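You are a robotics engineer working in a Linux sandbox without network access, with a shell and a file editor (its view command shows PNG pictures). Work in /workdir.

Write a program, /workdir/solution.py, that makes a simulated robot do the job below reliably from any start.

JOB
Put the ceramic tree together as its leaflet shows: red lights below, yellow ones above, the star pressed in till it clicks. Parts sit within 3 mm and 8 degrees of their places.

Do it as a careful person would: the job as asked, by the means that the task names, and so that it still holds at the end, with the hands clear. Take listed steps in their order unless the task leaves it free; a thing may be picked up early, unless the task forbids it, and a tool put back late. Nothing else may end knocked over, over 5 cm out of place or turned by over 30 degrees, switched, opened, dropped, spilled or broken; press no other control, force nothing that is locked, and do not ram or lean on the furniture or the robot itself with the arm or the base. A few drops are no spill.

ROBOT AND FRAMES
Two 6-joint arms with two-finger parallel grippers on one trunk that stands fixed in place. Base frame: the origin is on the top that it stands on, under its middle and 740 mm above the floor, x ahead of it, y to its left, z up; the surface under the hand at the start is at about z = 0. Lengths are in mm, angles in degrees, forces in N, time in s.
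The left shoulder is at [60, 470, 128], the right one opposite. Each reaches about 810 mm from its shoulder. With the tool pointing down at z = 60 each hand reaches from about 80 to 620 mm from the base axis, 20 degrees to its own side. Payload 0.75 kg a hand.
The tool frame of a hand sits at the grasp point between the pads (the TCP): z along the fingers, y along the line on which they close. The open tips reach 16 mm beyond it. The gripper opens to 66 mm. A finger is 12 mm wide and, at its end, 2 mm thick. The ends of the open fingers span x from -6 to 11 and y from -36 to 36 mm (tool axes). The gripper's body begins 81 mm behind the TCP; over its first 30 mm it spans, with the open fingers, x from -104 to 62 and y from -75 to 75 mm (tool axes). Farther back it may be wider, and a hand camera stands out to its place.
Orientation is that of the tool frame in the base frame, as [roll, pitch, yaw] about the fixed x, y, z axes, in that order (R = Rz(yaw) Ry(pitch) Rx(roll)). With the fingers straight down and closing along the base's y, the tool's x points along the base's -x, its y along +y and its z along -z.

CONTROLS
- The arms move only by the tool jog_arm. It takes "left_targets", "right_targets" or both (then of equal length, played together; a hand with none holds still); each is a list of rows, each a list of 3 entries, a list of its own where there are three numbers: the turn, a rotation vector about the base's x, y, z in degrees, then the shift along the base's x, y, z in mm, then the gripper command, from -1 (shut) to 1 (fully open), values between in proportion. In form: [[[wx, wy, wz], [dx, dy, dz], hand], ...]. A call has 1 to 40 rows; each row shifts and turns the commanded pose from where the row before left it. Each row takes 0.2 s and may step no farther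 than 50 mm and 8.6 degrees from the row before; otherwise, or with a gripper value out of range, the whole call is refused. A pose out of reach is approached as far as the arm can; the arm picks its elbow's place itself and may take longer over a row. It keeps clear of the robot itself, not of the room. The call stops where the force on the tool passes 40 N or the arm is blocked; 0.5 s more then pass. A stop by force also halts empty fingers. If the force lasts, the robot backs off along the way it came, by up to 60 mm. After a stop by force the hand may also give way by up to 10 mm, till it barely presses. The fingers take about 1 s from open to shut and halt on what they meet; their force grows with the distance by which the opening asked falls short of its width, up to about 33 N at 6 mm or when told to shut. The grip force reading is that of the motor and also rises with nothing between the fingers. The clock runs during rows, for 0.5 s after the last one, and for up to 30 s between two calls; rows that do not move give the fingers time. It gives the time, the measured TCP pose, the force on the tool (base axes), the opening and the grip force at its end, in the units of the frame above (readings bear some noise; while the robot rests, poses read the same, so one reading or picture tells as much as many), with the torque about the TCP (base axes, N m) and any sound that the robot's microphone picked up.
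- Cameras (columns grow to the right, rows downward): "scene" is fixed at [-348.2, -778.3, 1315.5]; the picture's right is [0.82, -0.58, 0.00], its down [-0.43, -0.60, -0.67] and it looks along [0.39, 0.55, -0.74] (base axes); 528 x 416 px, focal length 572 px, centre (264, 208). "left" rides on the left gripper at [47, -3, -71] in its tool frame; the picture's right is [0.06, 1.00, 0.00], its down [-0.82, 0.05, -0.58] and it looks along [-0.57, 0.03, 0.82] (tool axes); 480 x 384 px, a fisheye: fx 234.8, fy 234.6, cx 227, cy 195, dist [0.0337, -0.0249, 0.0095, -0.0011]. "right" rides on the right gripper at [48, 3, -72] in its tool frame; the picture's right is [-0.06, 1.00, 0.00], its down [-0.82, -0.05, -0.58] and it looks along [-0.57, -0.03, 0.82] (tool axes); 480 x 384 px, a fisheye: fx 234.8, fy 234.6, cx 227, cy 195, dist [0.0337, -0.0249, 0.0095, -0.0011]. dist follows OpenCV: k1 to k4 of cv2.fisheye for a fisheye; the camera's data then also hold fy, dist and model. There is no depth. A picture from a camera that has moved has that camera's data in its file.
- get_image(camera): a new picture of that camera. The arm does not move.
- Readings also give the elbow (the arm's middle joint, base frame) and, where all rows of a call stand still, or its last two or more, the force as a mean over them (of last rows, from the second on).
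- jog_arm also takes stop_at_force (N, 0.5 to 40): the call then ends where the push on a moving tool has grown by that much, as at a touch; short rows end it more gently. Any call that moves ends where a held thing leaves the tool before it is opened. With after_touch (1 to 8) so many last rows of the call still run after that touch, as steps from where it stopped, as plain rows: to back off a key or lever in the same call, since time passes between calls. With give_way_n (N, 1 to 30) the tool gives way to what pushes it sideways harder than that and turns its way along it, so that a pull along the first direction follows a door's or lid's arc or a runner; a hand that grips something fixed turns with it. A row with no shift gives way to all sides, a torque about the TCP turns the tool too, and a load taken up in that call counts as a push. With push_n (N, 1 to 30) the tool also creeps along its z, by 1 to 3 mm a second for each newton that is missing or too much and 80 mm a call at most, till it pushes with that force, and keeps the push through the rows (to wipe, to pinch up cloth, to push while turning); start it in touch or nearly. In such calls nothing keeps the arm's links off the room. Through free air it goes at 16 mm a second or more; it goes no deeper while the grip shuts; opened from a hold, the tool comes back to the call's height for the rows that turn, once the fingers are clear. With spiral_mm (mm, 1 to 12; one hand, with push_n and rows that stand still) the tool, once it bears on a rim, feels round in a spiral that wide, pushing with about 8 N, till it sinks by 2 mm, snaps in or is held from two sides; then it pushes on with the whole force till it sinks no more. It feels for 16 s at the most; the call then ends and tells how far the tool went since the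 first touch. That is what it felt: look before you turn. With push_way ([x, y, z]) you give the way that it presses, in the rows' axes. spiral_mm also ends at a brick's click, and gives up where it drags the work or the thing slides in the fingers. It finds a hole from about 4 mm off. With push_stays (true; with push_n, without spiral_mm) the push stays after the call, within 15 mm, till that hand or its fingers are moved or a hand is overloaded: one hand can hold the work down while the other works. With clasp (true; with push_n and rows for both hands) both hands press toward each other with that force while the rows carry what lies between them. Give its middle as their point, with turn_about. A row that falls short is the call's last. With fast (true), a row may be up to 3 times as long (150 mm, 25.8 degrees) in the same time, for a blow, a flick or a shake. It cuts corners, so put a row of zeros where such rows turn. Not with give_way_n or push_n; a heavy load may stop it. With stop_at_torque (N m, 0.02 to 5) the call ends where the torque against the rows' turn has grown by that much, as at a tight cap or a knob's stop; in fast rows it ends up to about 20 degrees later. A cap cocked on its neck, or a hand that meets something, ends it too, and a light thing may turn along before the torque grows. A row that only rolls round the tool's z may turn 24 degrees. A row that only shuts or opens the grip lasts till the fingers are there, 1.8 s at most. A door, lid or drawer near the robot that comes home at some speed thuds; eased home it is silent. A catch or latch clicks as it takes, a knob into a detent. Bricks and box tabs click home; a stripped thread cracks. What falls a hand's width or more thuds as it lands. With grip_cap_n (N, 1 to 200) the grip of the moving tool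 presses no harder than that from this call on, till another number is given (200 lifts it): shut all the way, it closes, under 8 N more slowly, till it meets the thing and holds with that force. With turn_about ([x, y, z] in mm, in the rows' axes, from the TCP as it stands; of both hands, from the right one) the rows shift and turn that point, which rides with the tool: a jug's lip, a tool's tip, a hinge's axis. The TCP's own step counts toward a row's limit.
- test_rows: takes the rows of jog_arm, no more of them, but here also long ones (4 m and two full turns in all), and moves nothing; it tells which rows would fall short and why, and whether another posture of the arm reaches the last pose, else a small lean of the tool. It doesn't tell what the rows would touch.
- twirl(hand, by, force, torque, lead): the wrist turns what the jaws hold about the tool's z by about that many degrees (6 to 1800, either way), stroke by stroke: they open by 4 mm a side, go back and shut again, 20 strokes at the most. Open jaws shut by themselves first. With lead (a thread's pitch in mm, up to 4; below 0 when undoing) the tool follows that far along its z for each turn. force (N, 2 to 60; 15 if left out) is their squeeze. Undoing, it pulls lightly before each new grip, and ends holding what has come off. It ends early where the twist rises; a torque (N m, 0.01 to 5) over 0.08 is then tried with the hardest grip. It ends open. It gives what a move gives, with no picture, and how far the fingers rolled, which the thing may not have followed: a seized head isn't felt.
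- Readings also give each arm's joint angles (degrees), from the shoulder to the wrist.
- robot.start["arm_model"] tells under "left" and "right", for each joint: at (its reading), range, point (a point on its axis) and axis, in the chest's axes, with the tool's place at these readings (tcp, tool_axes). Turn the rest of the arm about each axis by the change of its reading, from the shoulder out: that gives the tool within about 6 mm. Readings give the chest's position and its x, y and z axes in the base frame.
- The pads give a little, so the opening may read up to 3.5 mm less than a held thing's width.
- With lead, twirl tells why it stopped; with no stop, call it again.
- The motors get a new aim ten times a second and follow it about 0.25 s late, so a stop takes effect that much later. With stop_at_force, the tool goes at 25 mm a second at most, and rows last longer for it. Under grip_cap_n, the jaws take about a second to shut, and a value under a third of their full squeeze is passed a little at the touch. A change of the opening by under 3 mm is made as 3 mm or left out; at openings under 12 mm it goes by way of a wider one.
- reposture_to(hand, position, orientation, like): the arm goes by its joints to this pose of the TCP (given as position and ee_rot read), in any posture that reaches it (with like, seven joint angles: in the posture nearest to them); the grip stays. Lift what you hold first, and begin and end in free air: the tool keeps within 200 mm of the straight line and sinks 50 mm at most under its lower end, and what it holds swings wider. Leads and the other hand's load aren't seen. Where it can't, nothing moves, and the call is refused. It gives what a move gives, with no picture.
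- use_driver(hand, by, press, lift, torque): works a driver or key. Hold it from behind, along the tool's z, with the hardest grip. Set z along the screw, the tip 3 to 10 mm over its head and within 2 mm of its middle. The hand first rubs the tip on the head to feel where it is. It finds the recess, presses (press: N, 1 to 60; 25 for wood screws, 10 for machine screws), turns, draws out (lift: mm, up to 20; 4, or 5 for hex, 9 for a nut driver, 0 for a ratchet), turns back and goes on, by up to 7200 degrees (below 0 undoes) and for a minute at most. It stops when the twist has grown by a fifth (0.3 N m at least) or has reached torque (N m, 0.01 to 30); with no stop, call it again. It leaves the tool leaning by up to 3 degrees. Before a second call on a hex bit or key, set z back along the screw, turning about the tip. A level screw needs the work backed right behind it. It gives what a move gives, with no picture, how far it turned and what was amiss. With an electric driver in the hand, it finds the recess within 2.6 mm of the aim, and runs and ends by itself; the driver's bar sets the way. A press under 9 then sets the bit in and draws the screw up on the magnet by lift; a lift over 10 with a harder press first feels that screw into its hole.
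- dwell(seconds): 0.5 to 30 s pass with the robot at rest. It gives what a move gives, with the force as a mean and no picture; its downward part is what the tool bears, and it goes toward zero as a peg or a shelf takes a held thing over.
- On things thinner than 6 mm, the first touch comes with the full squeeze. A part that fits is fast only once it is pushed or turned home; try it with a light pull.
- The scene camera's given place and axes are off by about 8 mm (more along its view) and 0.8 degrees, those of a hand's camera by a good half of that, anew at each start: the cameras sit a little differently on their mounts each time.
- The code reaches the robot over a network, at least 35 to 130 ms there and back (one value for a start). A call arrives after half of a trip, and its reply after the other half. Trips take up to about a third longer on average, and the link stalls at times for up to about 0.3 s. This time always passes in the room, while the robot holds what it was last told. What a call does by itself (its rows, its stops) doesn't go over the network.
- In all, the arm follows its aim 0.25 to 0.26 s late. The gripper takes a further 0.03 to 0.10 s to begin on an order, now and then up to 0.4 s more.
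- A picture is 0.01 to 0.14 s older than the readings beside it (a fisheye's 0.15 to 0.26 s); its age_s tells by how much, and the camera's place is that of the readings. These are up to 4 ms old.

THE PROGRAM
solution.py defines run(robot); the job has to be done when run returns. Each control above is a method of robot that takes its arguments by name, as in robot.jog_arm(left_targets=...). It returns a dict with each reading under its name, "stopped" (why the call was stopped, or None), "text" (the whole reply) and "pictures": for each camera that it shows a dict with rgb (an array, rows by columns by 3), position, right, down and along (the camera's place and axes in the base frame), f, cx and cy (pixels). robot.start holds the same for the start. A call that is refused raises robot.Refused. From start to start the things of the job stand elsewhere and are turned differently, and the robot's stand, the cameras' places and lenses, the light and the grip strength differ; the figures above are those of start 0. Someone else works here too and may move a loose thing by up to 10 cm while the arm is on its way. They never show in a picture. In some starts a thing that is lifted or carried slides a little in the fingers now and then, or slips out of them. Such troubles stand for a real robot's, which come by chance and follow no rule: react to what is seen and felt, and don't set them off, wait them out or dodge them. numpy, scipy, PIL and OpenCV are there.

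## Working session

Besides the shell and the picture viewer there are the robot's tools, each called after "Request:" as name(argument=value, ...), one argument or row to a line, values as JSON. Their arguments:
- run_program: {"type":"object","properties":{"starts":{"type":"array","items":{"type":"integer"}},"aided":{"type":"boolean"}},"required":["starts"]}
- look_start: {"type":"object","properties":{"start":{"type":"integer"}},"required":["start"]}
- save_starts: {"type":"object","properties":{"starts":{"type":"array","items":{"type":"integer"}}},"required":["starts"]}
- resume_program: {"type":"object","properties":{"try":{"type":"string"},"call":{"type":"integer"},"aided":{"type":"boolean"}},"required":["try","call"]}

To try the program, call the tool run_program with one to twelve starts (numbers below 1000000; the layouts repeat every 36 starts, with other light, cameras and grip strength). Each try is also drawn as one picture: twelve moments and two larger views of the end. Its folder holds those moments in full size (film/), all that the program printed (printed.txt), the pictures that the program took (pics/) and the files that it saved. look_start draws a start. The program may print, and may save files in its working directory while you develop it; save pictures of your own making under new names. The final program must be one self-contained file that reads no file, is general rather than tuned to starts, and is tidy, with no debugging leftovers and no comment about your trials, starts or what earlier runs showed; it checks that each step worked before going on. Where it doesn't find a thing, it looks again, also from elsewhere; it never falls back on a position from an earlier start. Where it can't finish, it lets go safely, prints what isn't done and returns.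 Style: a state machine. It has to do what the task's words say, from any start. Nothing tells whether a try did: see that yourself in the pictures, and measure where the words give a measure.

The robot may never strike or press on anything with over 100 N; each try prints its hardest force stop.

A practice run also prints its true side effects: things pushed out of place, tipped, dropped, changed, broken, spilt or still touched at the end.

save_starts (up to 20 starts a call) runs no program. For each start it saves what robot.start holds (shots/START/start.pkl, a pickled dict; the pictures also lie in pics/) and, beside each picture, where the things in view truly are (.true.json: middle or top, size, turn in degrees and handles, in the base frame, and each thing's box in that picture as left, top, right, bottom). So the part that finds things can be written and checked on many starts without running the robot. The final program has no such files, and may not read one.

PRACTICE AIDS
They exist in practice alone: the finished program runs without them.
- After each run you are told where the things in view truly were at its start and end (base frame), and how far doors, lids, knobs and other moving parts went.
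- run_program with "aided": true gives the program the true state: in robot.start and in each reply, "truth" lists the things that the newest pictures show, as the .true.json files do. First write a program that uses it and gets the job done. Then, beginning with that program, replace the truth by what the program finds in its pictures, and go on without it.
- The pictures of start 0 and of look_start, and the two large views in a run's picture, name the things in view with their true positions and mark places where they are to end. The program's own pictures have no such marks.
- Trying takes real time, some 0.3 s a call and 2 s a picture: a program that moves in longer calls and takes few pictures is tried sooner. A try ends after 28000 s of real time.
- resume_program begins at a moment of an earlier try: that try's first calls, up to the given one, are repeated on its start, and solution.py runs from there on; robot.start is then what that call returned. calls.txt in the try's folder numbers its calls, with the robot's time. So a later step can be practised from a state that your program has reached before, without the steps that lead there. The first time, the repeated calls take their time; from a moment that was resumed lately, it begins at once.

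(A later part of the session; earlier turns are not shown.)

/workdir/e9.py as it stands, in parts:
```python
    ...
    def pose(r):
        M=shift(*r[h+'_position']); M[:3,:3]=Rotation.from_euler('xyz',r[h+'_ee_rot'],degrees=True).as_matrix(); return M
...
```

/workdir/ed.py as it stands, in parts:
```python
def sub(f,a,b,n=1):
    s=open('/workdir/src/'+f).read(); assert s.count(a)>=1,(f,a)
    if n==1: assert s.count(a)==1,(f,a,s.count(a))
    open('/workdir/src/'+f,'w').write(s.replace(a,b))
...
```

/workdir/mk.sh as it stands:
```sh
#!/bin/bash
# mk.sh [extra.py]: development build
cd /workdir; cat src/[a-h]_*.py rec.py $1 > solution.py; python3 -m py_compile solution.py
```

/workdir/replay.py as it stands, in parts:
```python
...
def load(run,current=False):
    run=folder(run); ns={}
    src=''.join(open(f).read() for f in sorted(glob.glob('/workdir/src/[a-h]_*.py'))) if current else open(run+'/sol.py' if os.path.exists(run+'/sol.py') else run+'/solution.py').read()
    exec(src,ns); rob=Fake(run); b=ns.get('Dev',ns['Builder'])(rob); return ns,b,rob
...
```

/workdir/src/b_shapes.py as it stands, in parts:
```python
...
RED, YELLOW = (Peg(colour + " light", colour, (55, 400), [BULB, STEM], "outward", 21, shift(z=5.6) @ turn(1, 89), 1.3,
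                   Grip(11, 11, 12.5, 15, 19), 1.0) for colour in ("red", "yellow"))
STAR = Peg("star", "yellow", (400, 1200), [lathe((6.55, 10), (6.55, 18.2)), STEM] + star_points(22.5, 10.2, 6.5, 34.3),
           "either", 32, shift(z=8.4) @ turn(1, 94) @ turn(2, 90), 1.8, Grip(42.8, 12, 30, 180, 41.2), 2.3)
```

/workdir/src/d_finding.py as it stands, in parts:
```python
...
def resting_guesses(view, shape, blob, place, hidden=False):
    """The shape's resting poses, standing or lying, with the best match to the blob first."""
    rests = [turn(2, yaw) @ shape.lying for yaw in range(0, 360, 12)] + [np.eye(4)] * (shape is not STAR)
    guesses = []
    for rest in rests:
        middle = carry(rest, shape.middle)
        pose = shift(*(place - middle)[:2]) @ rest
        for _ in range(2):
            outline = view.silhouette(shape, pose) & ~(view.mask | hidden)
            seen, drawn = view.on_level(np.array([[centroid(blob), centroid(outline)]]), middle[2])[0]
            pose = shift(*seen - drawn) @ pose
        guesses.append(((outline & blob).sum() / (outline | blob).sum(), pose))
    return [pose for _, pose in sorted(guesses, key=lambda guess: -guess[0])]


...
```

```bash
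cd /workdir && sed -n 301,600p src/h_job.py; cat rec.py; cat sm.sh; cat f7.py; cat plan36.py
```

```text
    def recover(self):
        """Get the hand clear, find out whether it still holds its part, and go on from there."""
        arm, part, after = self.arm, self.plan and self.plan.part, self.choose
        self.step.troubles += 1
        self.step.tried.append(arm.tool)
        if part:
            part.failures += 1
        if arm.load and arm.opening < arm.load.shape.grip.width - 5:
            after = self.lose_load()
        try:
            if arm.load is None and arm.grip == -1:
                arm.set_opening(arm.opening + 10)
            arm.rise(np.clip(300 - arm.tool[2, 3], 0, 30))
            if arm.load is None:
                arm.set_opening(Arm.FULL_OPENING)
        except Trouble as trouble:
            print(f"while backing off: {trouble}")
        if self.step.troubles > self.MOST_TROUBLES:
            return self.give_up
        if not self.surveyed:
            return self.survey
        return self.deliver if arm.load else after

    def give_up(self):
        """Leave a held part on the table, or else on whatever is under the hand."""
        arm = self.arm
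        for way_out in (self.set_down, self.lower_load):
            try:
                if arm.load:
                    way_out()
            except Trouble as trouble:
                print(f"while letting go: {trouble}")
        return self.finish

    def finish(self):
        try:
            self.arm.set_opening(Arm.FULL_OPENING)
            self.arm.load = None
            self.park(self.arm)
        except Trouble as trouble:
            print(f"while clearing the hand: {trouble}")
        undone = [f"{step.shape.name} not in place" for step in self.steps if step.part is None]
        if not self.clicked:
            undone.append("star not pressed in")
        print(f"Not done: {', '.join(undone)}." if undone else "The tree is put together.")

    # ----- planning

    @property
    def carrier(self):
        return self.room.part(self.step.carrier)

    def planner(self, without=None):
        return Planner(self.room, self.step.tried, without)

    def in_the_way(self):
        """The loose parts that the large tier, once it is on the base, would cover or hem in against a shoulder."""
        def caught(part):
            gap = length((carry(part.pose, part.shape.hull) - self.carrier.pose[:3, 3])[:, :2]).min() - LARGE.radius
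            return gap < (25 if min(length((part.middle - at)[:2]) for at in SHOULDERS.values()) < 190 else 8)

        others = [part for part in self.room.parts if part.shape not in (BASE, LARGE) and part.failures < 4]
        return list(filter(caught, others)) if self.step.shape is LARGE else []

    def seats(self):
        """The poses that the step's part may have on the tree."""
        turns = np.arange(0, 360, 15 if self.step.shape in (RED, YELLOW) else 90)
        return self.carrier.pose @ self.step.seat @ turn(2, turns)

    def seats_for(self, part):
        """The step's seats; for a part whose turn has not come, poses above them."""
        return self.seats() if part.shape is self.step.shape else shift(z=120) @ self.seats()

    def nearest_seat(self, pose):
        return min(self.seats(), key=lambda seat: abs(wrap(heading(seat[:, 0]) - heading(pose[:, 0]))))

    def seated(self, part):
        gap = twist(inverse(self.nearest_seat(part.pose)) @ part.pose)
        return part.shape is self.step.shape and length(gap[:3]) < 6 and length(gap[3:]) < 8

    def best_seat(self):
        arm, seats, hold = self.arm, self.seats(), inverse(self.arm.load.in_hand)
        costs = self.planner().mounting(arm, arm.load.shape, seats, hold[None])[:, 0]
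        if costs.min() > Planner.WORST_COST:
            raise Trouble("its place is out of reach")
        return seats[np.argmin(costs + np.abs(arm.joints_for(seats @ hold) - arm.joints).max(1) / 200)]

    def plan_for(self, part):
        """The cheapest way to bring the part to the tree or, if its turn has not come, out of the way."""
        planner, seats = self.planner(without=part), self.seats_for(part)
        if part.in_hand is None:
            picks = {arm: planner.pick(arm, part) for arm in self.arms.values()}
            picks = {arm: pick for arm, pick in picks.items() if len(pick[0])}
        else:
            picks = {self.arm: (inverse(part.in_hand)[None], np.zeros(1))}
        plans = [Plan(planner.WORST_COST, None, part, None, False)]
        for arm, pick in picks.items() if part.shape is self.step.shape else ():
            cost, hold = planner.direct(arm, part, seats, *pick)
            plans.append(Plan(cost, arm, part, hold, True))
        relay_cost = planner.RELAY_COST * (1 + part.set_downs)
        if min(plan.cost for plan in plans) > relay_cost + 1:
            for arm, pick in picks.items():
                for taker in self.arms.values():
                    cost, hold, _ = planner.relay(arm, taker, part, seats, *pick)
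                    plans.append(Plan(cost + relay_cost, arm, part, hold, False))
        plan = min(plans, key=lambda plan: plan.cost)
        return plan._replace(cost=plan.cost + part.failures if plan.arm else np.inf)

    # ----- moving

    def use(self, arm):
        """Go on with this arm, once the other is out of its way."""
        if arm is not self.arm:
            self.park(self.arm)
        self.arm = arm
        return arm

    def park(self, arm):
        self.arm = arm
        self.travel(shift(*self.PARKING[arm.side]) @ hand_down(0, 8))

    def travel(self, tool):
        self.arm.follow(self.planner().way(self.arm, tool))

    def hover_over_socket(self):
        """Bring the held peg close over its socket and measure the tier there; return the seat on that tier."""
        arm, part, carrier = self.arm, self.arm.load, self.carrier
        seat = self.best_seat()
        on_carrier = inverse(carrier.pose) @ seat
        self.travel(shift(z=STEM_LENGTH + HOVER) @ seat @ inverse(part.in_hand))
        if not self.confirm(carrier, [self.look()]):
            self.locate(carrier)
            self.travel(shift(z=STEM_LENGTH + HOVER) @ carrier.pose @ on_carrier @ inverse(part.in_hand))
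        tool = carrier.pose @ on_carrier @ inverse(part.in_hand)
        arm.approach(shift(z=STEM_LENGTH + 14) @ tool, part.in_hand[:3, 3], (4,), across=1.5)
        if not self.confirm(carrier, [self.look()]):
            raise Trouble(f"cannot make out the {carrier.shape.name} under it")
        return on_carrier

    def lower_load(self):
        part = self.arm.load
        table = carry(self.arm.tool @ part.in_hand, part.shape.hull)[:, 2].min()
        self.arm.lower(shift(z=-table - 5) @ self.arm.tool, PADS, stride=6, firmness=3)
        self.let_go()

    def let_go(self):
        arm, part = self.arm, self.arm.load
        part.pose, part.in_hand, part.askew, arm.load = arm.tool @ part.in_hand, None, False, None
        arm.set_opening(part.shape.grip.width + part.shape.grip.spare)
        arm.rise(HOVER)
        arm.set_opening(Arm.FULL_OPENING)

    def lose_load(self):
        """Reckon where the part that has slipped out may have landed; return the state that looks for it."""
        part = self.arm.load
        print(f"the {part.shape.name} has slipped out of the fingers")
        part.pose, part.in_hand, part.askew, self.arm.load = self.arm.tool @ part.in_hand, None, False, None
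        seat = self.nearest_seat(part.pose)
        off_seat = length((part.pose - seat)[:2, 3])
        if isinstance(part.shape, Scalloped):
            part.pose, part.squared = upright(part.pose, seat[2, 3] if off_seat < 50 else 0), False
            return self.inspect
        if off_seat < 8 and part.shape is self.step.shape:
            return self.check
        self.room.parts.remove(part)
        return self.choose

    # ----- looking

    def look(self, measure_load=fit_load):
        """Take a picture; measure the load in it, and note what it shows of the table."""
        view, load = self.arm.look(), self.arm.load
        if load and self.arm.opening < load.shape.grip.width - 5:
            raise Trouble("the hand is empty")
        if load and measure_load and not load.askew:
            before, in_hand = load.in_hand, measure_load(view, load.shape, load.in_hand)
            load.askew = in_hand is None
            if load.askew:
                raise Trouble("cannot tell how it lies in the fingers")
            load.in_hand = in_hand
            if length(twist(inverse(before) @ in_hand)[3:]) > 7:
                raise Trouble("it has swung in the fingers")
            view.develop()
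        self.room.note(view)
        return view

    def move(self, part, pose):
        """Take note of a part's new pose; the whole tree goes with a mounted part."""
        change = pose @ inverse(part.pose)
        for other in self.room.parts:
            if other is part or part.mounted and other.mounted:
                other.pose = change @ other.pose
        part.seen_from = 0.0
        if isinstance(part.shape, Peg):
            self.room.merge(part)

    def confirm(self, part, views):
        """Measure the part anew; tell whether it is still about where it was."""
        fit = refit(views, part.shape, part.pose) if part in self.room.parts else None
        if fit:
            self.move(part, fit.pose)
        return fit is not None

    def find_loose(self, view, shape):
        """Fit of the base or of a tier anywhere in the view, or None."""
        fit = find_scalloped(view, shape)
        fit = fit and refit([view], shape, upright(fit.pose, 0))
        if fit or shape is BASE:
            return fit
        others = self.room.ceramics(but=shape)
        return find_leaning(view, shape, others) or find_toppled(view, shape, others)

    def locate(self, part):
        """Look at the part, from new sides if need be, till its pose is certain; return that view."""
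        shape, earlier = part.shape, []
        distance = 275 if self.arm.holds_tier else 150 + shape.radius
        while len(earlier) < 5 and part in self.room.parts:
            points = carry(part.pose, np.concatenate(shape.pieces[:2])[::4])
            farther = 1 + 0.15 * len(earlier)
            earlier.append(self.planner().viewpoint(self.arm, points, farther * distance, earlier, part.top_side))
            self.travel(earlier[-1])
            view = self.look()
            fit = refit([view], shape, part.pose)
            if fit is None:
                loose_tier = isinstance(shape, Scalloped) and not part.mounted
                fit = self.find_loose(view, shape) if loose_tier else find_again(view, shape, part.pose)
                part.squared &= fit is None or (part.mounted and shape is not BASE)
            if fit and part in self.room.parts:
                square = fit.pose if part.squared or isinstance(shape, Peg) else squared_up(fit)
                self.move(part, fit.pose if square is None else square)
                if square is not None:
                    part.squared = True
                    return view
        if part.mounted:
            raise Trouble(f"cannot make out the {shape.name}")
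        self.room.discard(part)
        raise Gone(f"the {shape.name} is no longer where it was")

    def missing(self, pegs, view):
        """The pegs that show in their sockets neither in this view nor in three more, each from another side."""
        missing, earlier = [], []
        while True:
            unseen = [peg for peg in pegs if colour_share(view, peg.shape, peg.pose) < 0.5]
            earlier = earlier if unseen[:1] == pegs[:1] else []
            if len(earlier) == 3:
                missing.append(unseen.pop(0))
                earlier = []
            pegs = unseen
            if not pegs:
                return missing
            points = carry(pegs[0].pose, pegs[0].shape.pieces[0][::8])
            earlier.append(self.planner().viewpoint(self.arm, points, 190, earlier))
            self.travel(earlier[-1])
            view = self.look()


def run(robot):
    Builder(robot).run()


# ---- development only
import pickle, time, traceback, sys
class Rec:
    def __init__(s, robot):
        s.robot, s.start, s.Refused, s.log = robot, robot.start, robot.Refused, []
    def __getattr__(s, name):
        def call(**kw):
            try: r = getattr(s.robot, name)(**kw)
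            except s.robot.Refused as e:
                s.log.append((name, kw, str(e))); raise
            r2 = dict(r)
            if r.get('pictures'):
                r2['pictures'] = {k: dict(p, rgb=cv2.imencode('.png', np.asarray(p['rgb']))[1]) for k, p in r['pictures'].items()}
            if r.get('heard'): NOTES.append(f"<{len(s.log) + 1} {r['heard']}>")
            s.log.append((name, kw, r2)); return r
        return call
def traced(builder, rec):
    for name in STATES:
        def wrap_(f, name=name):
            def g():
                t = time.process_time(); r = None
                try:
                    r = f(); return r
                except Trouble as e:
                    NOTES.append(f'!! {str(e)[:70]}'); raise
                finally:
                    arm = builder.arm
                    TRACE.append(f'{len(rec.log):4d} {name:9s} {builder.step.shape.name:12s} {arm.side} cpu {time.process_time()-t:.1f} cost {builder.plan.cost if builder.plan else 0:.1f} at {np.round(arm.tool[:3,3])} ' + ' '.join(NOTES)); NOTES.clear()
            return g
        if hasattr(builder, name): setattr(builder, name, wrap_(getattr(builder, name)))
    old = builder.look
    def look(*a, **k):
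        load = builder.arm.load; before = load and load.in_hand
        arm = builder.arm; by = sys._getframe(1).f_code.co_name
        try: return old(*a, **k)
        finally:
            VIEWS.append(dict(call=len(rec.log), by=by, side=arm.side, joints=arm.joints, opening=arm.opening, load=load and load.shape.name, before=before,
                          in_hand=load and load.in_hand, step=builder.steps.index(builder.step), parts=[(p.shape.name, p.pose.copy(), p.mounted) for p in builder.room.parts if p.in_hand is None]))
    builder.look = look
STATES = 'survey choose search inspect grasp deliver set_down stack insert press check recover finish review give_up'.split()
TRACE, NOTES, VIEWS = [], [], []
def run(robot):
    rec = Rec(robot); b = globals().get('Dev', Builder)(rec); traced(b, rec)
    try: b.run()
    except Exception: traceback.print_exc(); print(traceback.format_exc()[-1500:])
    finally:
        pickle.dump((rec.start, rec.log), open('rec.pkl', 'wb')); open('trace.txt', 'w').write('\n'.join(TRACE) + '\n')
        pickle.dump(dict(views=VIEWS, errors=b.calibration.errors, arms={s: (a.mount, a.white_balance) for s, a in b.arms.items()},
                         room=(b.room.bare, b.room.timber)), open('views.pkl', 'wb'))
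#!/bin/bash
# sm.sh runs: troubles, risks and odd insertions
for r in "$@"; do echo "== $r"; grep -E '!!|landed|risk|<[0-9]+ thud|search|set_down' runs/$r/trace.txt | sed -E 's/cpu [0-9.]* //; s/ +/ /g; s/\[gap \[[-0. ]*\]\]//; s/ light//; s/ tier//; s/\. / /g; s/\.\]/]/g; s/the (left|right) arm stopped: stopped in //' | cut -c1-170; grep -o 'slope [0-9.]* range [-0-9.]* seen [-0-9.]*' runs/$r/trace.txt | awk '{printf "%s:%s/%s ",$2,$4,$6}'; echo; done
"""f7.py shape run:from...: toppled finder on recorded views"""
from cache import *
G=globals(); NOTES=[]; exec(''.join(open(f).read() for f in sorted(glob.glob('src/[a-h]_*.py'))),G)
shape=G[sys.argv[1]]; ims=[];L=[]
for a in sys.argv[2:]:
    run,first=a.split(':'); out=[]; t0=None
    for v in get(run,G,lambda d:int(first)<=d['call']<int(first)+90):
        t=true_of(v,shape,0); t0=t or t0
        if not t0: continue
        seen=v.shows(v.project(np.array(t0['centre'])+ring(shape.radius*.8,0,12))).mean(); d=length(v.camera[:3,3]-t0['centre'])
        others=[Part(s,p) for s,p,m in v.parts if isinstance(s,Scalloped) and s is not shape]
        f=find_toppled(v,shape,others)
        if f:
            e=length(carry(f.pose,(0,0,shape.height/2))-t0['centre'])
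            out.append(f'{v.call}:e{e:.0f}/h{heading(f.pose[:,2]):.0f}/l{lean(f.pose):.0f}/a{np.degrees(np.arccos(unit(carry(inverse(f.pose),v.camera[:3,3]))[2])):.0f}'+('/q%.2f'%f.quality if f.quality else ''))
        elif seen>.7 and d<350 and t: out.append(f'{v.call}:-')
    print(run[-7:],*out)
from dev import *
import json,time
SH={'tree base':BASE,'large tree tier':LARGE,'medium tree tier':MEDIUM,'small tree tier':SMALL,'red peg light':RED,'yellow peg light':YELLOW,'star':STAR}
class R:
    Refused=ValueError
def things(s):
    T={}
    for f in glob.glob(f'shots/{s}/pics/*.true.json'):
        for t in json.load(open(f))['things']: T[t['name'],tuple(t['centre'])]=t
    return list(T.values())
def build(s,rng):
    r=R(); r.start=pickle.load(open(f'shots/{s}/start.pkl','rb')); b=Builder(r); room=b.room; room.bare[:]=True
    x=CELLS[...,0]; foot=max(560,max(t['centre'][0]+t['size'][0]/2+25 for t in things(s) if t['name'] in SH)); room.bare[x>foot]=False; room.bare[x<-40]=False
    for t in things(s):
        c=t['centre']; n=t['name']
        if n in SH:
            sh=SH[n]
            if sh is STAR or t['tilt']>45: p=turn(2,rng.uniform(0,360))@sh.lying; p=shift(*(c-carry(p,sh.middle))[:2])@p
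            else: p=shift(c[0],c[1],0)@turn(2,t['yaw'])
            room.parts.append(Part(sh,p)); room.parts[-1].squared=True
        elif 'leaflet' not in n:
            a,bb=t['size'][:2]; P=carry(shift(*c)@turn(2,t['yaw']),[(i*a/2,j*bb/2,0) for i in(-1,1) for j in(-1,1)]); f=grow(footprint(P),2); room.bare[f]=False
            if t['size'][2]<30: room.timber[f]=True
    return b
if __name__=='__main__':
  for s in map(int,sys.argv[1:]):
    b=build(s,np.random.default_rng(s)); out=[]; t0=time.time()
    for st in b.steps:
        b.step=st; L=b.room.loose(st.shape)
        if not L: out.append('-'); continue
        for hop in range(6):
            plans=[p for p in map(b.plan_for,b.in_the_way()) if p.arm]
            pl=min(plans or map(b.plan_for,b.room.loose(st.shape)),key=lambda p:p.cost)
            if pl.arm is None: out.append(st.shape.name[0]+':INF'); break
            b.arm=pl.arm; part=pl.part; tilt=180-lean(part.pose@pl.hold); part.in_hand=inverse(pl.hold); b.arm.load=part; p2=b.plan_for(part)
            if not p2.direct:
                P=b.planner(); held=(pl.hold[None],np.zeros(1))
                _,_,rest=min((P.relay(b.arm,tk,part,b.seats_for(part),*held) for tk in b.arms.values()),key=lambda o:o[0]); part.pose=rest; part.set_downs+=1
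                out.append(f'[{part.shape.name[:3]}{pl.arm.side[0]}{tilt:.0f}/{pl.cost:.0f}]')
            else: out.append(f'{st.shape.name[0]}{"R" if pl.arm.side=="right" else ""}{tilt:.0f}'+(f'/{pl.cost:.0f}' if pl.cost>5.5 else '')); seat=b.best_seat()
            part.in_hand=None; b.arm.load=None
            if p2.direct: break
        pl.part.pose=b.seats()[0]; pl.part.mounted=True
    print(s,' '.join(out),flush=True)
```

```bash
cd /workdir && export OMP_NUM_THREADS=1 OPENBLAS_NUM_THREADS=1 && cp -r src src_v6 && python3 - <<'E'
from ed import *
sub('d_finding.py',"+ [np.eye(4)] * (shape is not STAR)","+ [np.eye(4)] * (shape in (RED, YELLOW))")
s=open('plan36.py').read()
s=s.replace("    return b\n","    for p in room.parts:\n        if isinstance(p.shape,Scalloped): room.wall=max(room.wall,p.pose[1,3]+p.shape.radius+50)\n    return b\n")
open('plan36.py','w').write(s)
E
cat dev.py | head -20; (python3 plan36.py $(seq 0 17) > tmp/p0.txt 2>&1 &) ; python3 plan36.py $(seq 18 35) > tmp/p1.txt 2>&1; sleep 20; cat tmp/p0.txt tmp/p1.txt
```

```text
"""offline helpers"""
import pickle,glob,sys,os
from scipy.optimize import least_squares
for f in sorted(glob.glob('/workdir/src/[a-h]_*.py')): exec(open(f).read())
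from montage import montage
np.set_printoptions(precision=2,suppress=True,linewidth=200)
def readpose(r,h):
    M=shift(*r[h+'_position']); M[:3,:3]=Rotation.from_euler('xyz',r[h+'_ee_rot'],degrees=True).as_matrix(); return M
def campose(p):
    R=np.c_[p['right'],p['down'],p['along']]; u,_,v=np.linalg.svd(R); M=shift(*p['position']); M[:3,:3]=u@v; return M
def canvas(v,s=2): return cv2.resize(np.ascontiguousarray(np.clip(v.rgb,0,255).astype(np.uint8)[...,::-1]),None,fx=s,fy=s,interpolation=cv2.INTER_CUBIC)
def dots(im,uv,s=2,col=(255,0,255),r=1):
    for u in np.asarray(uv).reshape(-1,2):
        if np.all(np.abs(u)<2000): cv2.circle(im,tuple(np.round(((u+.5)*s-.5)*8).astype(int).tolist()),int(r*8),col,-1,cv2.LINE_AA,3)
def drawfit(f,s=2,im=None,col=(255,0,255),crop=None):
    im=canvas(f.view,s) if im is None else im
    P,_=f.shape.edges(inverse(f.in_camera)[:3,3]); u=f.view.lens.project(carry(f.in_camera,P)); dots(im,u,s,col)
    if crop:
        c=np.clip(u.mean(0),crop,[480-crop,384-crop]).astype(int); im=im[(c[1]-crop)*s:(c[1]+crop)*s,(c[0]-crop)*s:(c[0]+crop)*s]
    return im
0 [yell0/6] l0 r0 r0 r20 r40 m30 y30 y12 y30 y30/6 s0 sR15
1 l0 rR30 r30 r0 r30 m12 y30 y30 y12 yR40 s0 sR15
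2 l0 r0 r30 r0 - m0 y12/6 y30 y30 y30 s0 s30
3 [yell0/7] l0 rR30 r30 r0/7 rR30/6 mR30 yR40 y30 y30 y30/6 s0 sR30
4 l0 r30 r30 r30 r30 m12 y30 y0 y40 yR40/6 s0 sR30
5 l0 rR30 r0 r30 - mR30 y12 y30 y30 yR30 s0 sR30
6 l0 r0 r0 r0 r12 m0 y30 y20/6 y30 - s0 [stal50/8] s30
7 l0 rR30 r30 r0 [redr0/10] r0 m30 y12 y30 y12 y30 s0 [stal15/8] s30
8 l0 r0 r20 r40 r20 m20 y0/6 y30 y30 y12/8 s0 sR30
9 [yell0/7] [star0/12] l0 rR30 r0 r0 r12 mR40 y0/6 y30 y30 - s0 sR30
10 [smal0/6] l0 rR30 r0 r30 r0 m30 y0/6 y30 y30 yR30 s0 sR30
11 l0 r30 r0 r30 r30 m0 y20/6 y30 y12/6 y40 s0 [star0/7] s30
12 l0 r0 r30 r30 r0 m12 y20/6 y30 y30/6 y40 s0 s30
13 [smal0/6] l0 r0 r30 r30 r0 m20 y0 y30 y40 [yelr0/10] y30 s0 s30
14 l0 rR30 r0 r30 r30/6 mR12 yR30 y30 y20 y30 s0 [star15/9] s30
15 l0 r30 r12/7 r30 r30 m12 y30 y30 y12/6 y30 s0 s30
16 l0 rR30 r30 r30 r0 m0 y12 y30 y30/7 - s0 sR30
17 l0 r30 - - - m0 y0 y30 y30/6 - s0 [stal0/7] s30
18 l0 r0 r0 r20 - m0 y30 y30 y30 - s0 s30
19 l0 r20 [redr0/9] r30 [redr0/8] r0 - m20 y30 y30 y40 [yelr0/12] y0/6 s0 s30
20 [redl0/6] l0 r30 r30 r30 r30 m0 y30 y30 y12/6 - s0 s30
21 l0 rR30 r30 r30 r0 m12 y30 y30 y30 yR30 s0 sR30/16
22 [smal0/6] [redl0/6] l0 r0 r0 r12 r30 mR40 y30 yR30 y20/9 - s0 s15
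23 l0 r0 r0 r40 r0 m40 y12 y30 y30 yR30 s0 s40
24 l0 rR30 r0 r30 r40 m30 y12 y30 y30 - s0 s30
25 l0 rR30 r30 r30 r0 m0 y20/6 y30 y30 y30 s0 s30
26 l0 rR0 r0 r0 rR30 mR30 y0/6 y30 y30 y30 s0 s15
27 l0 r0 rR30 r0 [redr0/9] r30 mR30 yR20 y30 y30 y30 s0 sR0/8
28 l0 r30 r30 rR30 [redr0/9] r30 m12 y30 y30 y0/6 y30 s0 sR15
29 l0 r30 r30 r30 r0 m12 y30 y30 y20/6 y30 s0 [star0/7] s30
30 l0 rR30 r30 r30 r0 m12 yR30 y30 y30 y30 s0 s30
31 l0 r30 r0 r0 r30 m0 y0/6 y30 y30 y30 s0 s15
32 l0 r30 r30 rR30 r20/7 m20 y30 y30 y30 y30 s0 s30
33 [redl0/6] l0 r30 r20 rR40 r40/15 m12 y30 y30 y20/8 - s0 sR15
34 l0 r0 r12 [redr12/8] r0 - mR40 yR30 y30 y30 yR30 s0 sR30
35 [redl0/6] l0 rR30 r0 r30 rR30 mR40 yR40/6 y30 y40/6 yR30 s0 s30/6
```

```bash
cd /workdir && ./mk.sh x4.py
```

```text
(no output)
```

Request:
run_program(
  starts=[32,35,30,24],
  aided=true,
)

```text
start 32: the program ran to its end; ended at 1034 s after 524 calls; force stops 0; side effects: none; picture: runs/030_start32/film.png
truly, at the start (base frame, mm): tree base middle [263.0, 136.0, 26.0], turned 25.0 degrees; large tree tier middle [312.0, 468.0, 33.0], turned 100.0 degrees; red peg light middle [257.0, -207.0, 19.0], turned 51.0 degrees; red peg light middle [373.0, 135.0, 19.0], turned 171.0 degrees; red peg light middle [164.0, -163.0, 19.0], turned -175.0 degrees; red peg light middle [85.0, 100.0, 19.0], turned -99.0 degrees; medium tree tier middle [386.0, -47.0, 31.0], turned 75.0 degrees; yellow peg light middle [473.0, 181.0, 19.0], turned -33.0 degrees; yellow peg light middle [437.0, 136.0, 19.0], turned -1.0 degrees; yellow peg light middle [331.0, 316.0, 19.0], turned 167.0 degrees; yellow peg light middle [456.0, 70.0, 19.0], turned 102.0 degrees; small tree tier middle [452.0, 258.0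, 30.0], turned -68.0 degrees; star middle [77.0, -195.0, 6.0], turned 73.0 degrees; peg block middle [240.0, -75.0, 8.0], turned -90.0 degrees; long brown ray middle [329.0, -316.0, 14.0], turned 90.0 degrees; long brown ray middle [423.0, -316.0, 14.0], turned 92.0 degrees
truly, at the end (base frame, mm): tree base middle [263.0, 136.0, 26.0], turned 25.0 degrees; large tree tier middle [263.0, 136.0, 69.0], turned -66.0 degrees; red peg light middle [295.0, 64.0, 72.0], turned -130.0 degrees; red peg light middle [231.0, 209.0, 72.0], turned -83.0 degrees; red peg light middle [191.0, 104.0, 72.0], turned -148.0 degrees; red peg light middle [335.0, 168.0, 72.0], turned 165.0 degrees; medium tree tier middle [264.0, 136.0, 117.0], turned -66.0 degrees; yellow peg light middle [313.0, 117.0, 122.0], turned 47.0 degrees; yellow peg light middle [214.0, 154.0, 122.0], turned 129.0 degrees; yellow peg light middle [360.0, 611.0, 6.0], turned -78.0 degrees; yellow peg light middle [245.0, 86.0, 122.0], turned 111.0 degrees; small tree tier middle [452.0, 258.0, 30.0], turned -68.0 degrees; star middle [77.0, -195.0, 6.0], turned 73.0 degrees; clock back middle [315.0, -580.0, 28.0], turned -90.0 degrees; short teal ray middle [282.0, -330.0, 14.0], turned 88.0 degrees; long brown ray middle [329.0, -316.0, 14.0], turned 90.0 degrees
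medium tier: dev drop 198 off, z 104
the medium tier has slipped out of the fingers
medium tier: dev drop 165 off, z 92
the medium tier has slipped out of the fingers
yellow light: the yellow light is no longer where it was
yellow light: no hand can bring it to its place
yellow light: no hand can bring it to its place
yellow light: no hand can bring it to its place
yellow light: no hand can bring it to its place
yellow light: no hand can bring it to its place
yellow light: no hand can bring it to its place
yellow light: no hand can bring it to its place
yellow light: no hand can bring it to its place
yellow light: no hand can bring it to its place
yellow light: no hand can bring it to its place
yellow light: no hand can bring it to its place
yellow light: no hand can bring it to its place
yellow light: no hand can bring it to its place
yellow light: no hand can bring it to its place
Not done: yellow light not in place, small tier not in place, star not in place, star not pressed in.

start 35: the program ran to its end; ended at 1350 s after 702 calls; force stops 0; side effects: tree small broken; picture: runs/030_start35/film.png
truly, at the start (base frame, mm): tree base middle [297.0, 126.0, 26.0], turned -101.0 degrees; large tree tier middle [264.0, 351.0, 33.0], turned 56.0 degrees; red peg light middle [252.0, 8.0, 19.0], turned -87.0 degrees; red peg light middle [399.0, 141.0, 19.0], turned -33.0 degrees; red peg light middle [414.0, 41.0, 19.0], turned 67.0 degrees; red peg light middle [427.0, -229.0, 19.0], turned -93.0 degrees; medium tree tier middle [464.0, -110.0, 31.0], turned 89.0 degrees; yellow peg light middle [379.0, -263.0, 19.0], turned -37.0 degrees; yellow peg light middle [166.0, -212.0, 19.0], turned 94.0 degrees; yellow peg light middle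 [446.0, 177.0, 19.0], turned 104.0 degrees; yellow peg light middle [166.0, -136.0, 19.0], turned -156.0 degrees; small tree tier middle [464.0, 268.0, 30.0], turned 153.0 degrees; star middle [351.0, -133.0, 6.0], turned 134.0 degrees; peg block middle [290.0, -125.0, 8.0], turned -90.0 degrees; long brown ray middle [379.0, -366.0, 14.0], turned 90.0 degrees; long brown ray middle [286.0, -366.0, 14.0], turned 88.0 degrees
truly, at the end (base frame, mm): tree base middle [297.0, 126.0, 26.0], turned -101.0 degrees; large tree tier middle [297.0, 126.0, 69.0], turned -11.0 degrees; red peg light middle [312.0, 203.0, 72.0], turned 138.0 degrees; red peg light middle [374.0, 111.0, 72.0], turned 157.0 degrees; red peg light middle [281.0, 48.0, 72.0], turned -168.0 degrees; red peg light middle [219.0, 142.0, 72.0], turned -120.0 degrees; medium tree tier middle [296.0, 126.0, 117.0], turned 169.0 degrees; yellow peg light middle [325.0, 82.0, 122.0], turned -170.0 degrees; yellow peg light middle [24.0, -131.0, 6.0], turned 140.0 degrees; yellow peg light middle [340.0, 155.0, 122.0], turned 124.0 degrees; yellow peg light middle [266.0, 169.0, 122.0], turned -154.0 degrees; small tree tier middle [-8111.0, 4978.0, -60762.0], turned 33.0 degrees; star middle [351.0, -133.0, 6.0], turned 134.0 degrees; short teal ray middle [332.0, -380.0, 14.0], turned 88.0 degrees; long brown ray middle [286.0, -366.0, 14.0], turned 88.0 degrees; clock back middle [366.0, -630.0, 28.0], turned -90.0 degrees
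medium tier: dev drop 204 off, z 73
the medium tier has slipped out of the fingers
medium tier: dev drop 191 off, z 177
the medium tier has slipped out of the fingers
small tier: dev drop 9 off, z 216
the small tier has slipped out of the fingers
small tier: the left arm stopped: row 15 (row 15: the arm would meet the robot's body; short by 8.0 mm and 1.0 degrees)
small tier: found no small tier
small tier: the left arm stopped: row 19 (row 19: the arm would meet the robot's body; short by 12.0 mm and 4.0 degrees)
while backing off: the left arm stopped: row 1 (row 1: the arm would meet the robot's body; short by 5.0 mm and 0.0 degrees)
small tier: found no small tier
Not done: small tier not in place, star not in place, star not pressed in.

start 30: the program ran to its end; ended at 956 s after 502 calls; force stops 0; side effects: none; picture: runs/030_start30/film.png
truly, at the start (base frame, mm): tree base middle [236.0, 205.0, 26.0], turned -133.0 degrees; large tree tier middle [311.0, 472.0, 33.0], turned -150.0 degrees; red peg light middle [157.0, 24.0, 19.0], turned -21.0 degrees; red peg light middle [408.0, -94.0, 19.0], turned 15.0 degrees; red peg light middle [161.0, 73.0, 19.0], turned -155.0 degrees; red peg light middle [336.0, 25.0, 19.0], turned 15.0 degrees; medium tree tier middle [438.0, 40.0, 31.0], turned -109.0 degrees; yellow peg light middle [379.0, 187.0, 19.0], turned 111.0 degrees; yellow peg light middle [266.0, 87.0, 19.0], turned -151.0 degrees; yellow peg light middle [410.0, -136.0, 19.0], turned -172.0 degrees; yellow peg light middle [501.0, 202.0, 19.0], turned -33.0 degrees; small tree tier middle [488.0, 281.0, 30.0], turned -29.0 degrees; star middle [187.0, -183.0, 6.0], turned -17.0 degrees; peg block middle [290.0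, -25.0, 8.0], turned -90.0 degrees; long brown ray middle [286.0, -266.0, 14.0], turned 88.0 degrees; short teal ray middle [332.0, -280.0, 14.0], turned 88.0 degrees
truly, at the end (base frame, mm): tree base middle [236.0, 205.0, 26.0], turned -133.0 degrees; large tree tier middle [236.0, 205.0, 69.0], turned 46.0 degrees; red peg light middle [293.0, 151.0, 72.0], turned -173.0 degrees; red peg light middle [182.0, 148.0, 72.0], turned 112.0 degrees; red peg light middle [291.0, 263.0, 72.0], turned 38.0 degrees; red peg light middle [179.0, 260.0, 72.0], turned -10.0 degrees; medium tree tier middle [236.0, 205.0, 117.0], turned -45.0 degrees; yellow peg light middle [237.0, 152.0, 122.0], turned -7.0 degrees; yellow peg light middle [213.0, 124.0, 6.0], turned 65.0 degrees; yellow peg light middle [235.0, 258.0, 122.0], turned 179.0 degrees; yellow peg light middle [289.0, 206.0, 122.0], turned 63.0 degrees; small tree tier middle [488.0, 281.0, 30.0], turned -29.0 degrees; star middle [187.0, -183.0, 6.0], turned -17.0 degrees; clock back middle [365.0, -530.0, 28.0], turned -90.0 degrees; short teal ray middle [332.0, -280.0, 14.0], turned 88.0 degrees; long brown ray middle [286.0, -266.0, 14.0], turned 88.0 degrees
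medium tier: dev drop 188 off, z 146
the medium tier has slipped out of the fingers
medium tier: dev drop 3 off, z 130
the medium tier has slipped out of the fingers
yellow light: the yellow light is no longer where it was
yellow light: no hand can bring it to its place
yellow light: no hand can bring it to its place
yellow light: no hand can bring it to its place
yellow light: no hand can bring it to its place
yellow light: no hand can bring it to its place
yellow light: no hand can bring it to its place
yellow light: no hand can bring it to its place
yellow light: no hand can bring it to its place
yellow light: no hand can bring it to its place
yellow light: no hand can bring it to its place
yellow light: no hand can bring it to its place
yellow light: no hand can bring it to its place
yellow light: no hand can bring it to its place
yellow light: no hand can bring it to its place
Not done: yellow light not in place, small tier not in place, star not in place, star not pressed in.

start 24: the program ran to its end; ended at 1561 s after 684 calls; force stops 0; side effects: tree yellow on the floor; picture: runs/030_start24/film.png
truly, at the start (base frame, mm): tree base middle [313.0, 174.0, 26.0], turned -114.0 degrees; large tree tier middle [372.0, 428.0, 33.0], turned 21.0 degrees; red peg light middle [433.0, 89.0, 19.0], turned -2.0 degrees; red peg light middle [155.0, 86.0, 19.0], turned -177.0 degrees; red peg light middle [390.0, -168.0, 19.0], turned -79.0 degrees; red peg light middle [387.0, -234.0, 19.0], turned 51.0 degrees; medium tree tier middle [455.0, -42.0, 31.0], turned -33.0 degrees; yellow peg light middle [496.0, 129.0, 19.0], turned -5.0 degrees; yellow peg light middle [162.0, 6.0, 19.0], turned -131.0 degrees; yellow peg light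 middle [185.0, 64.0, 19.0], turned 61.0 degrees; small tree tier middle [489.0, 233.0, 30.0], turned 24.0 degrees; star middle [108.0, 24.0, 6.0], turned -18.0 degrees; peg block middle [290.0, -125.0, 8.0], turned -90.0 degrees; long brown ray middle [379.0, -366.0, 14.0], turned 90.0 degrees; long brown ray middle [286.0, -366.0, 14.0], turned 88.0 degrees; short teal ray middle [332.0, -380.0, 14.0], turned 88.0 degrees
truly, at the end (base frame, mm): tree base middle [313.0, 174.0, 26.0], turned -114.0 degrees; large tree tier middle [314.0, 175.0, 69.0], turned -24.0 degrees; red peg light middle [386.0, 142.0, 72.0], turned -147.0 degrees; red peg light middle [242.0, 207.0, 72.0], turned -50.0 degrees; red peg light middle [281.0, 102.0, 72.0], turned 150.0 degrees; medium tree tier middle [314.0, 175.0, 117.0], turned 65.0 degrees; yellow peg light middle [264.0, 157.0, 122.0], turned -149.0 degrees; small tree tier middle [489.0, 233.0, 30.0], turned 24.0 degrees; star middle [108.0, 24.0, 6.0], turned -18.0 degrees; short teal ray middle [332.0, -380.0, 14.0], turned 88.0 degrees; long brown ray middle [286.0, -366.0, 14.0], turned 88.0 degrees; clock back middle [366.0, -630.0, 28.0], turned -90.0 degrees; long brown ray middle [379.0, -366.0, 14.0], turned 90.0 degrees; short teal ray middle [426.0, -380.0, 14.0], turned 90.0 degrees; ray rest middle [400.0, -375.0, 5.0], turned -90.0 degrees; long brown ray middle [473.0, -366.0, 14.0], turned 92.0 degrees
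medium tier: dev drop 181 off, z 103
the medium tier has slipped out of the fingers
yellow light: the yellow light is no longer where it was
yellow light: the left arm stopped: stopped in row 17 (left hand): the arm was blocked (forearm on the robot's body); the commanded pose is now the measured one
yellow light: the left arm stopped: row 13 (row 13: the arm would meet the robot's body; short by 8.0 mm and 1.0 degrees)
yellow light: the yellow light is no longer where it was
yellow light: the yellow light is no longer where it was
yellow light: found no yellow light
Not done: yellow light not in place, small tier not in place, star not in place, star not pressed in.
```

```bash
cd /workdir && ./sm.sh 030_start32 030_start35 030_start30 030_start24 | cut -c1-150 | awk '!seen[substr($0,6,60)]++' | head -70; echo; ls runs | sed 's/_.*//' | uniq -c | tail -22 | tr '\n' ' '; echo; for r in runs/0{1[5-9],2[0-9]}_*; do if ! grep -q 'dev drop' $r/printed.txt; then grep -H 'slipped' $r/printed.txt | sed 's/runs.//; s/.printed.txt//'; fi; done
```

```text
== 030_start32
 249 stack medium left cost 0.3 at [231 315 167] !! dev drop 198 off, z 104
 254 inspect medium left cost 1.0 at [244 426 100] [landed 201 off, z 0 lean 0 ]
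 272 stack medium left cost 1.0 at [316 287 156] !! dev drop 165 off, z 92
 277 inspect medium left cost 2.3 at [370 366 97] [landed 199 off, z 0 lean 0 ]
 453 choose yellow right cost inf at [ 218 -121 126] !! the yellow light is no longer where it was
 459 choose yellow left cost inf at [353 515 50] !! no hand can bring it to its place
 463 choose yellow left cost inf at [404 530 69] !! no hand can bring it to its place
 468 choose yellow left cost inf at [306 519 50] !! no hand can bring it to its place
 472 choose yellow left cost inf at [355 561 44] [risk 28] !! no hand can bring it to its place
 477 choose yellow left cost inf at [306 520 49] !! no hand can bring it to its place
 482 choose yellow left cost inf at [359 519 46] [risk 32] !! no hand can bring it to its place
 487 choose yellow left cost inf at [395 519 33] !! no hand can bring it to its place
 491 choose yellow left cost inf at [391 519 34] !! no hand can bring it to its place
 497 choose yellow left cost inf at [335 563 43] !! no hand can bring it to its place
 501 choose yellow left cost inf at [295 526 67] !! no hand can bring it to its place
 506 choose yellow left cost inf at [402 530 65] [risk 13] !! no hand can bring it to its place
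 510 choose yellow left cost inf at [354 541 59] !! no hand can bring it to its place
 515 choose yellow left cost inf at [355 565 45] !! no hand can bring it to its place
 519 choose yellow left cost inf at [306 520 48] !! no hand can bring it to its place
 524 finish yellow left cost inf at [300 501 311] [risk 21]
0.8:1.3/0.8 0.8:1.3/1.1 1.1:1.4/1.1 1.1:1.4/1.2 0.6:1.2/1.3 1.1:1.4/1.8 1.1:1.4/0.4 
== 030_start35
 56 set_down large left cost 6.3 at [148 -32 73] 
 202 set_down red right cost 5.4 at [147 -32 68] 
 306 stack medium right cost 0.9 at [419 -12 136] !! dev drop 204 off, z 73
 311 inspect medium right cost 1.5 at [ 439 -128 107] [landed 205 off, z 1 lean 0 ]
 314 inspect medium left cost 1.5 at [379 37 109] [landed 205 off, z 0 lean 0 ]
 331 stack medium left cost 1.5 at [148 189 240] !! dev drop 191 off, z 177
 336 inspect medium left cost 2.0 at [ 31 250 103] [landed 198 off, z 1 lean 0 ]
 551 stack small left cost 0.0 at [294 125 282] <550 thud, thud> <551 crash> !! dev drop 9 off, z 216
 565 inspect small left cost 0.0 at [259 308 256] [landed 9 off, z 133 lean 0 LOST]
 585 search small left cost 0.0 at [-109 64 160] !! the left arm stopped: row 15 (row 15: the arm would meet the robot's b
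 635 search small left cost 0.0 at [181 457 171] !! found no small tier
 648 search small left cost 0.0 at [-174 104 295] !! the left arm stopped: row 19 (row 19: the arm would meet the robot's b
 697 search small right cost 0.0 at [ 110 -255 180] !! found no small tier
0.4:1.0/0.9 1.0:1.4/0.7 0.4:1.0/1.3 0.4:1.0/0.2 1.0:1.4/0.6 1.1:1.4/1.2 1.5:1.5/0.9 1.0:1.4/1.1 
== 030_start30
 244 stack medium left cost 0.1 at [311 34 215] <243 thud> !! dev drop 188 off, z 146
 249 inspect medium left cost 1.0 at [215 42 105] [landed 184 off, z 15 lean 0 ]
 267 stack medium left cost 1.0 at [235 209 194] !! dev drop 3 off, z 130
 274 inspect medium left cost 2.0 at [328 174 224] [landed 19 off, z 93 lean 39 ]
 433 choose yellow right cost inf at [ 95 -269 100] !! the yellow light is no longer where it was
 439 choose yellow left cost inf at [216 42 65] !! no hand can bring it to its place
 443 choose yellow left cost inf at [159 66 64] !! no hand can bring it to its place
 448 choose yellow left cost inf at [204 52 77] !! no hand can bring it to its place
 452 choose yellow left cost inf at [188 92 76] !! no hand can bring it to its place
 456 choose yellow left cost inf at [289 68 73] !! no hand can bring it to its place
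 460 choose yellow left cost inf at [155 53 54] !! no hand can bring it to its place
 464 choose yellow left cost inf at [167 92 52] !! no hand can bring it to its place
 468 choose yellow left cost inf at [244 58 93] !! no hand can bring it to its place
 472 choose yellow left cost inf at [204 101 79] !! no hand can bring it to its place
 478 choose yellow left cost inf at [206 62 72] !! no hand can bring it to its place
 482 choose yellow left cost inf at [115 89 70] !! no hand can bring it to its place
 486 choose yellow left cost inf at [206 11 49] !! no hand can bring it to its place
 493 choose yellow left cost inf at [127 104 47] !! no hand can bring it to its place
 497 choose yellow left cost inf at [315 81 51] !! no hand can bring it to its place
1.1:1.4/1.1 0.4:1.0/0.6 1.1:1.4/0.9 0.4:1.0/1.6 1.1:1.4/1.0 1.1:1.4/1.0 1.5:1.5/1.1 
== 030_start24
 241 stack medium left cost 0.5 at [237 18 170] <241 thud> !! dev drop 181 off, z 103
 246 inspect medium left cost 1.2 at [157 86 108] [landed 182 off, z 0 lean 0 ]
 445 search yellow left cost 10.7 at [408 65 161] 
 458 choose yellow left cost inf at [234 51 120] !! the yellow light is no longer where it was
 490 search yellow right cost 41.0 at [ 116 -259 188] 
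 516 search yellow left cost 40.2 at [ -14 -123 41] [risk 114] !! row 17 (left hand): the arm was block
 519 search yellow left cost 40.2 at [ 6 -136 83] [risk 193] !! the left arm stopped: row 13 (row 13: the arm would meet the robot's b
 526 search yellow right cost 40.2 at [ 117 -258 187] [risk 163]
 555 search yellow left cost 8.4 at [336 83 207] 
 607 search yellow right cost 42.2 at [ 299 -308 141] 
 648 search yellow left cost 13.0 at [408 64 160] 

      1 009       1 010       1 011       1 012       1 013       3 014       6 015       1 016       1 017       2 018       6 019       5 020       6 021       3 022       6 023       1 024       4 025       6 026       6 027       4 028       4 029       4 030 
019_start33:the star has slipped out of the fingers
020_start22:the small tier has slipped out of the fingers
020_start22:the medium tier has slipped out of the fingers
020_start34:the large tier has slipped out of the fingers
020_start34:the yellow light has slipped out of the fingers
020_start34:the small tier has slipped out of the fingers
020_start9:the small tier has slipped out of the fingers
023_start27:the star has slipped out of the fingers
027_start11:the medium tier has slipped out of the fingers
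027_start24:the medium tier has slipped out of the fingers
```

View /workdir/runs/030_start35/film.png

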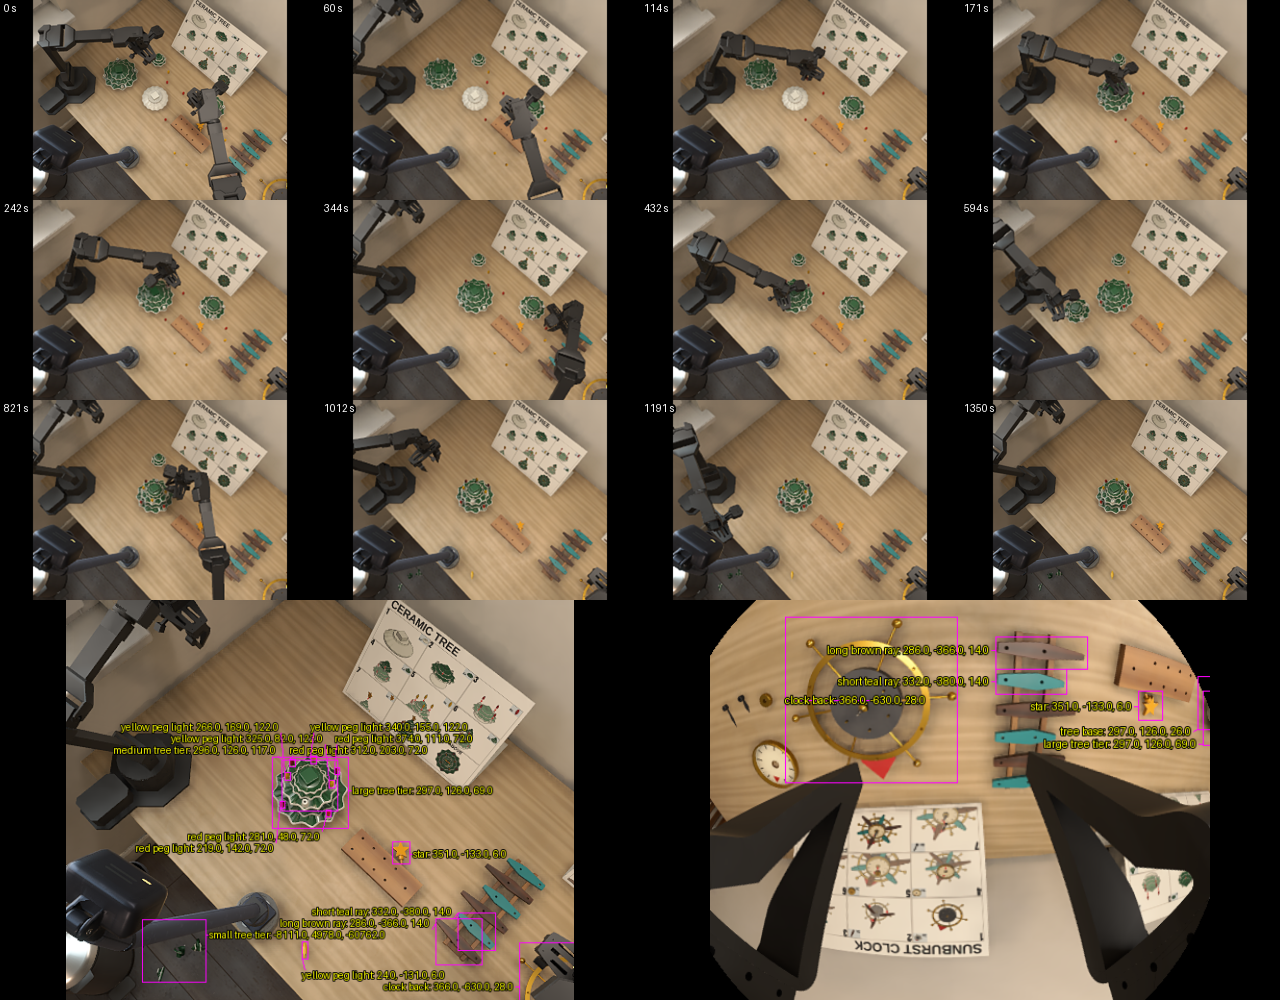

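```bash
cd /workdir && for r in 019_start33 020_start22 020_start34 020_start9 023_start27 027_start11 027_start24; do echo "== $r"; grep -B2 -A3 -E 'hand is empty|left the|slipped|leaves' runs/$r/trace.txt | sed -E 's/cpu [0-9.]* //; s/ +/ /g' | cut -c1-190; done; cat b5.py
```

```text
== 019_start33
== 020_start22
== 020_start34
== 020_start9
== 023_start27
== 027_start11
== 027_start24
"""b5.py run from to: the calls"""
import pickle,sys,numpy as np
st,log=pickle.load(open(f'runs/{sys.argv[1]}/rec.pkl','rb'))
for i in range(int(sys.argv[2])-1,int(sys.argv[3])):
    n,k,r=log[i]
    if isinstance(r,str): print(i+1,r); continue
    if n=='get_image': print(i+1,'look'); continue
    s='left' if 'left_targets' in k or k.get('hand')=='left' else 'right'; rows=k.get(s+'_targets',[[[0]*3,[0]*3,0]])
    print(i+1,s[0],len(rows),np.sum([x[1] for x in rows],0).round(1),r[s+'_position'],r[s+'_ee_rot'],r[s+'_wrist_force'],r[s+'_opening'],(r.get('stopped') or '')[:60],r.get('heard') or '')
```

```bash
cd /workdir && cat > g1.py <<'E'
"""g1.py runs: where real slips happened"""
import pickle,sys,numpy as np,glob,os
for run in sys.argv[1:]:
    if 'dev drop' in open(f'runs/{run}/printed.txt').read() or not os.path.exists(f'runs/{run}/rec.pkl'): continue
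    st,log=pickle.load(open(f'runs/{run}/rec.pkl','rb')); held={}
    tr=[l.split() for l in open(f'runs/{run}/trace.txt') if l.strip()]
    for i,(n,k,r) in enumerate(log):
        if isinstance(r,str) or n!='jog_arm': continue
        s='left' if 'left_targets' in k else 'right'; g=k[s+'_targets'][-1][2]; o=r[s+'_opening']
        if g==-1 and o>6:
            if s not in held: held[s]=(i,r['clock'],np.array(r[s+'_position']),o)
        elif g==-1 and s in held:
            a=held.pop(s); state=next(t for t in tr if int(t[0])>i)
            print(run,i+1,state[1:3],f'after {i-a[0]} calls {r["clock"]-a[1]:.1f}s from',a[2].round(),'at',np.round(r[s+'_position']),'rows',len(k[s+'_targets']),(r.get('stopped') or '')[:70],r.get('heard') or '')
        else: held.pop(s,None)
E
python3 g1.py $(ls runs | grep -E '^0(1[4-9]|2[0-9])')
```

```text
Traceback (most recent call last):
  File "/workdir/g1.py", line 5, in <module>
    st,log=pickle.load(open(f'runs/{run}/rec.pkl','rb')); held={}
    ^^^^^^
ValueError: too many values to unpack (expected 2)
```

```bash
cd /workdir && python3 g1.py $(ls runs | grep -E '^0(1[7-9]|2[0-9])') 2>&1 | tail -30
```

```text
019_start33 508 ['insert', 'star'] after 34 calls 92.4s from [ 430. -130.   18.] at [305. 182. 236.] rows 34 stopped in row 8 (right hand): the held thing left the tool; the comma thud
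020_start22 43 ['set_down', 'large'] after 3 calls 5.7s from [394. 145.  67.] at [406. 160. 230.] rows 35 stopped in row 12 (left hand): the held thing left the tool; the comma thud
020_start22 252 ['grasp', 'medium'] after 1 calls 2.0s from [ 374. -161.   73.] at [ 374. -161.  117.] rows 5 stopped in row 5 (right hand): the held thing left the tool; the comma 
020_start34 41 ['grasp', 'large'] after 1 calls 1.9s from [269. 352.  66.] at [269. 352. 110.] rows 5 stopped in row 5 (left hand): the held thing left the tool; the comman 
020_start34 434 ['set_down', 'yellow'] after 5 calls 11.5s from [ 364. -204.   20.] at [108. 104.  28.] rows 4 stopped in row 4 (right hand): the held thing left the tool; the comma 
020_start34 513 ['grasp', 'small'] after 1 calls 2.1s from [498. 292.  63.] at [498. 292. 106.] rows 5 stopped in row 5 (left hand): the held thing left the tool; the comman 
020_start9 478 ['grasp', 'small'] after 1 calls 1.2s from [491. 256.  65.] at [492. 256. 109.] rows 5 stopped in row 5 (left hand): the held thing left the tool; the comman 
023_start27 479 ['insert', 'star'] after 3 calls 9.5s from [392. -70.  18.] at [300.  23. 224.] rows 40 stopped in row 33 (right hand): the held thing left the tool; the comm thud
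027_start11 255 ['stack', 'medium'] after 8 calls 10.7s from [471. 117.  63.] at [290. 265. 182.] rows 2 stopped in row 1 (left hand): the held thing left the tool; the comman 
027_start24 249 ['stack', 'medium'] after 5 calls 7.8s from [462. -24.  60.] at [350.  76. 217.] rows 20 stopped in row 4 (left hand): the held thing left the tool; the comman 
```

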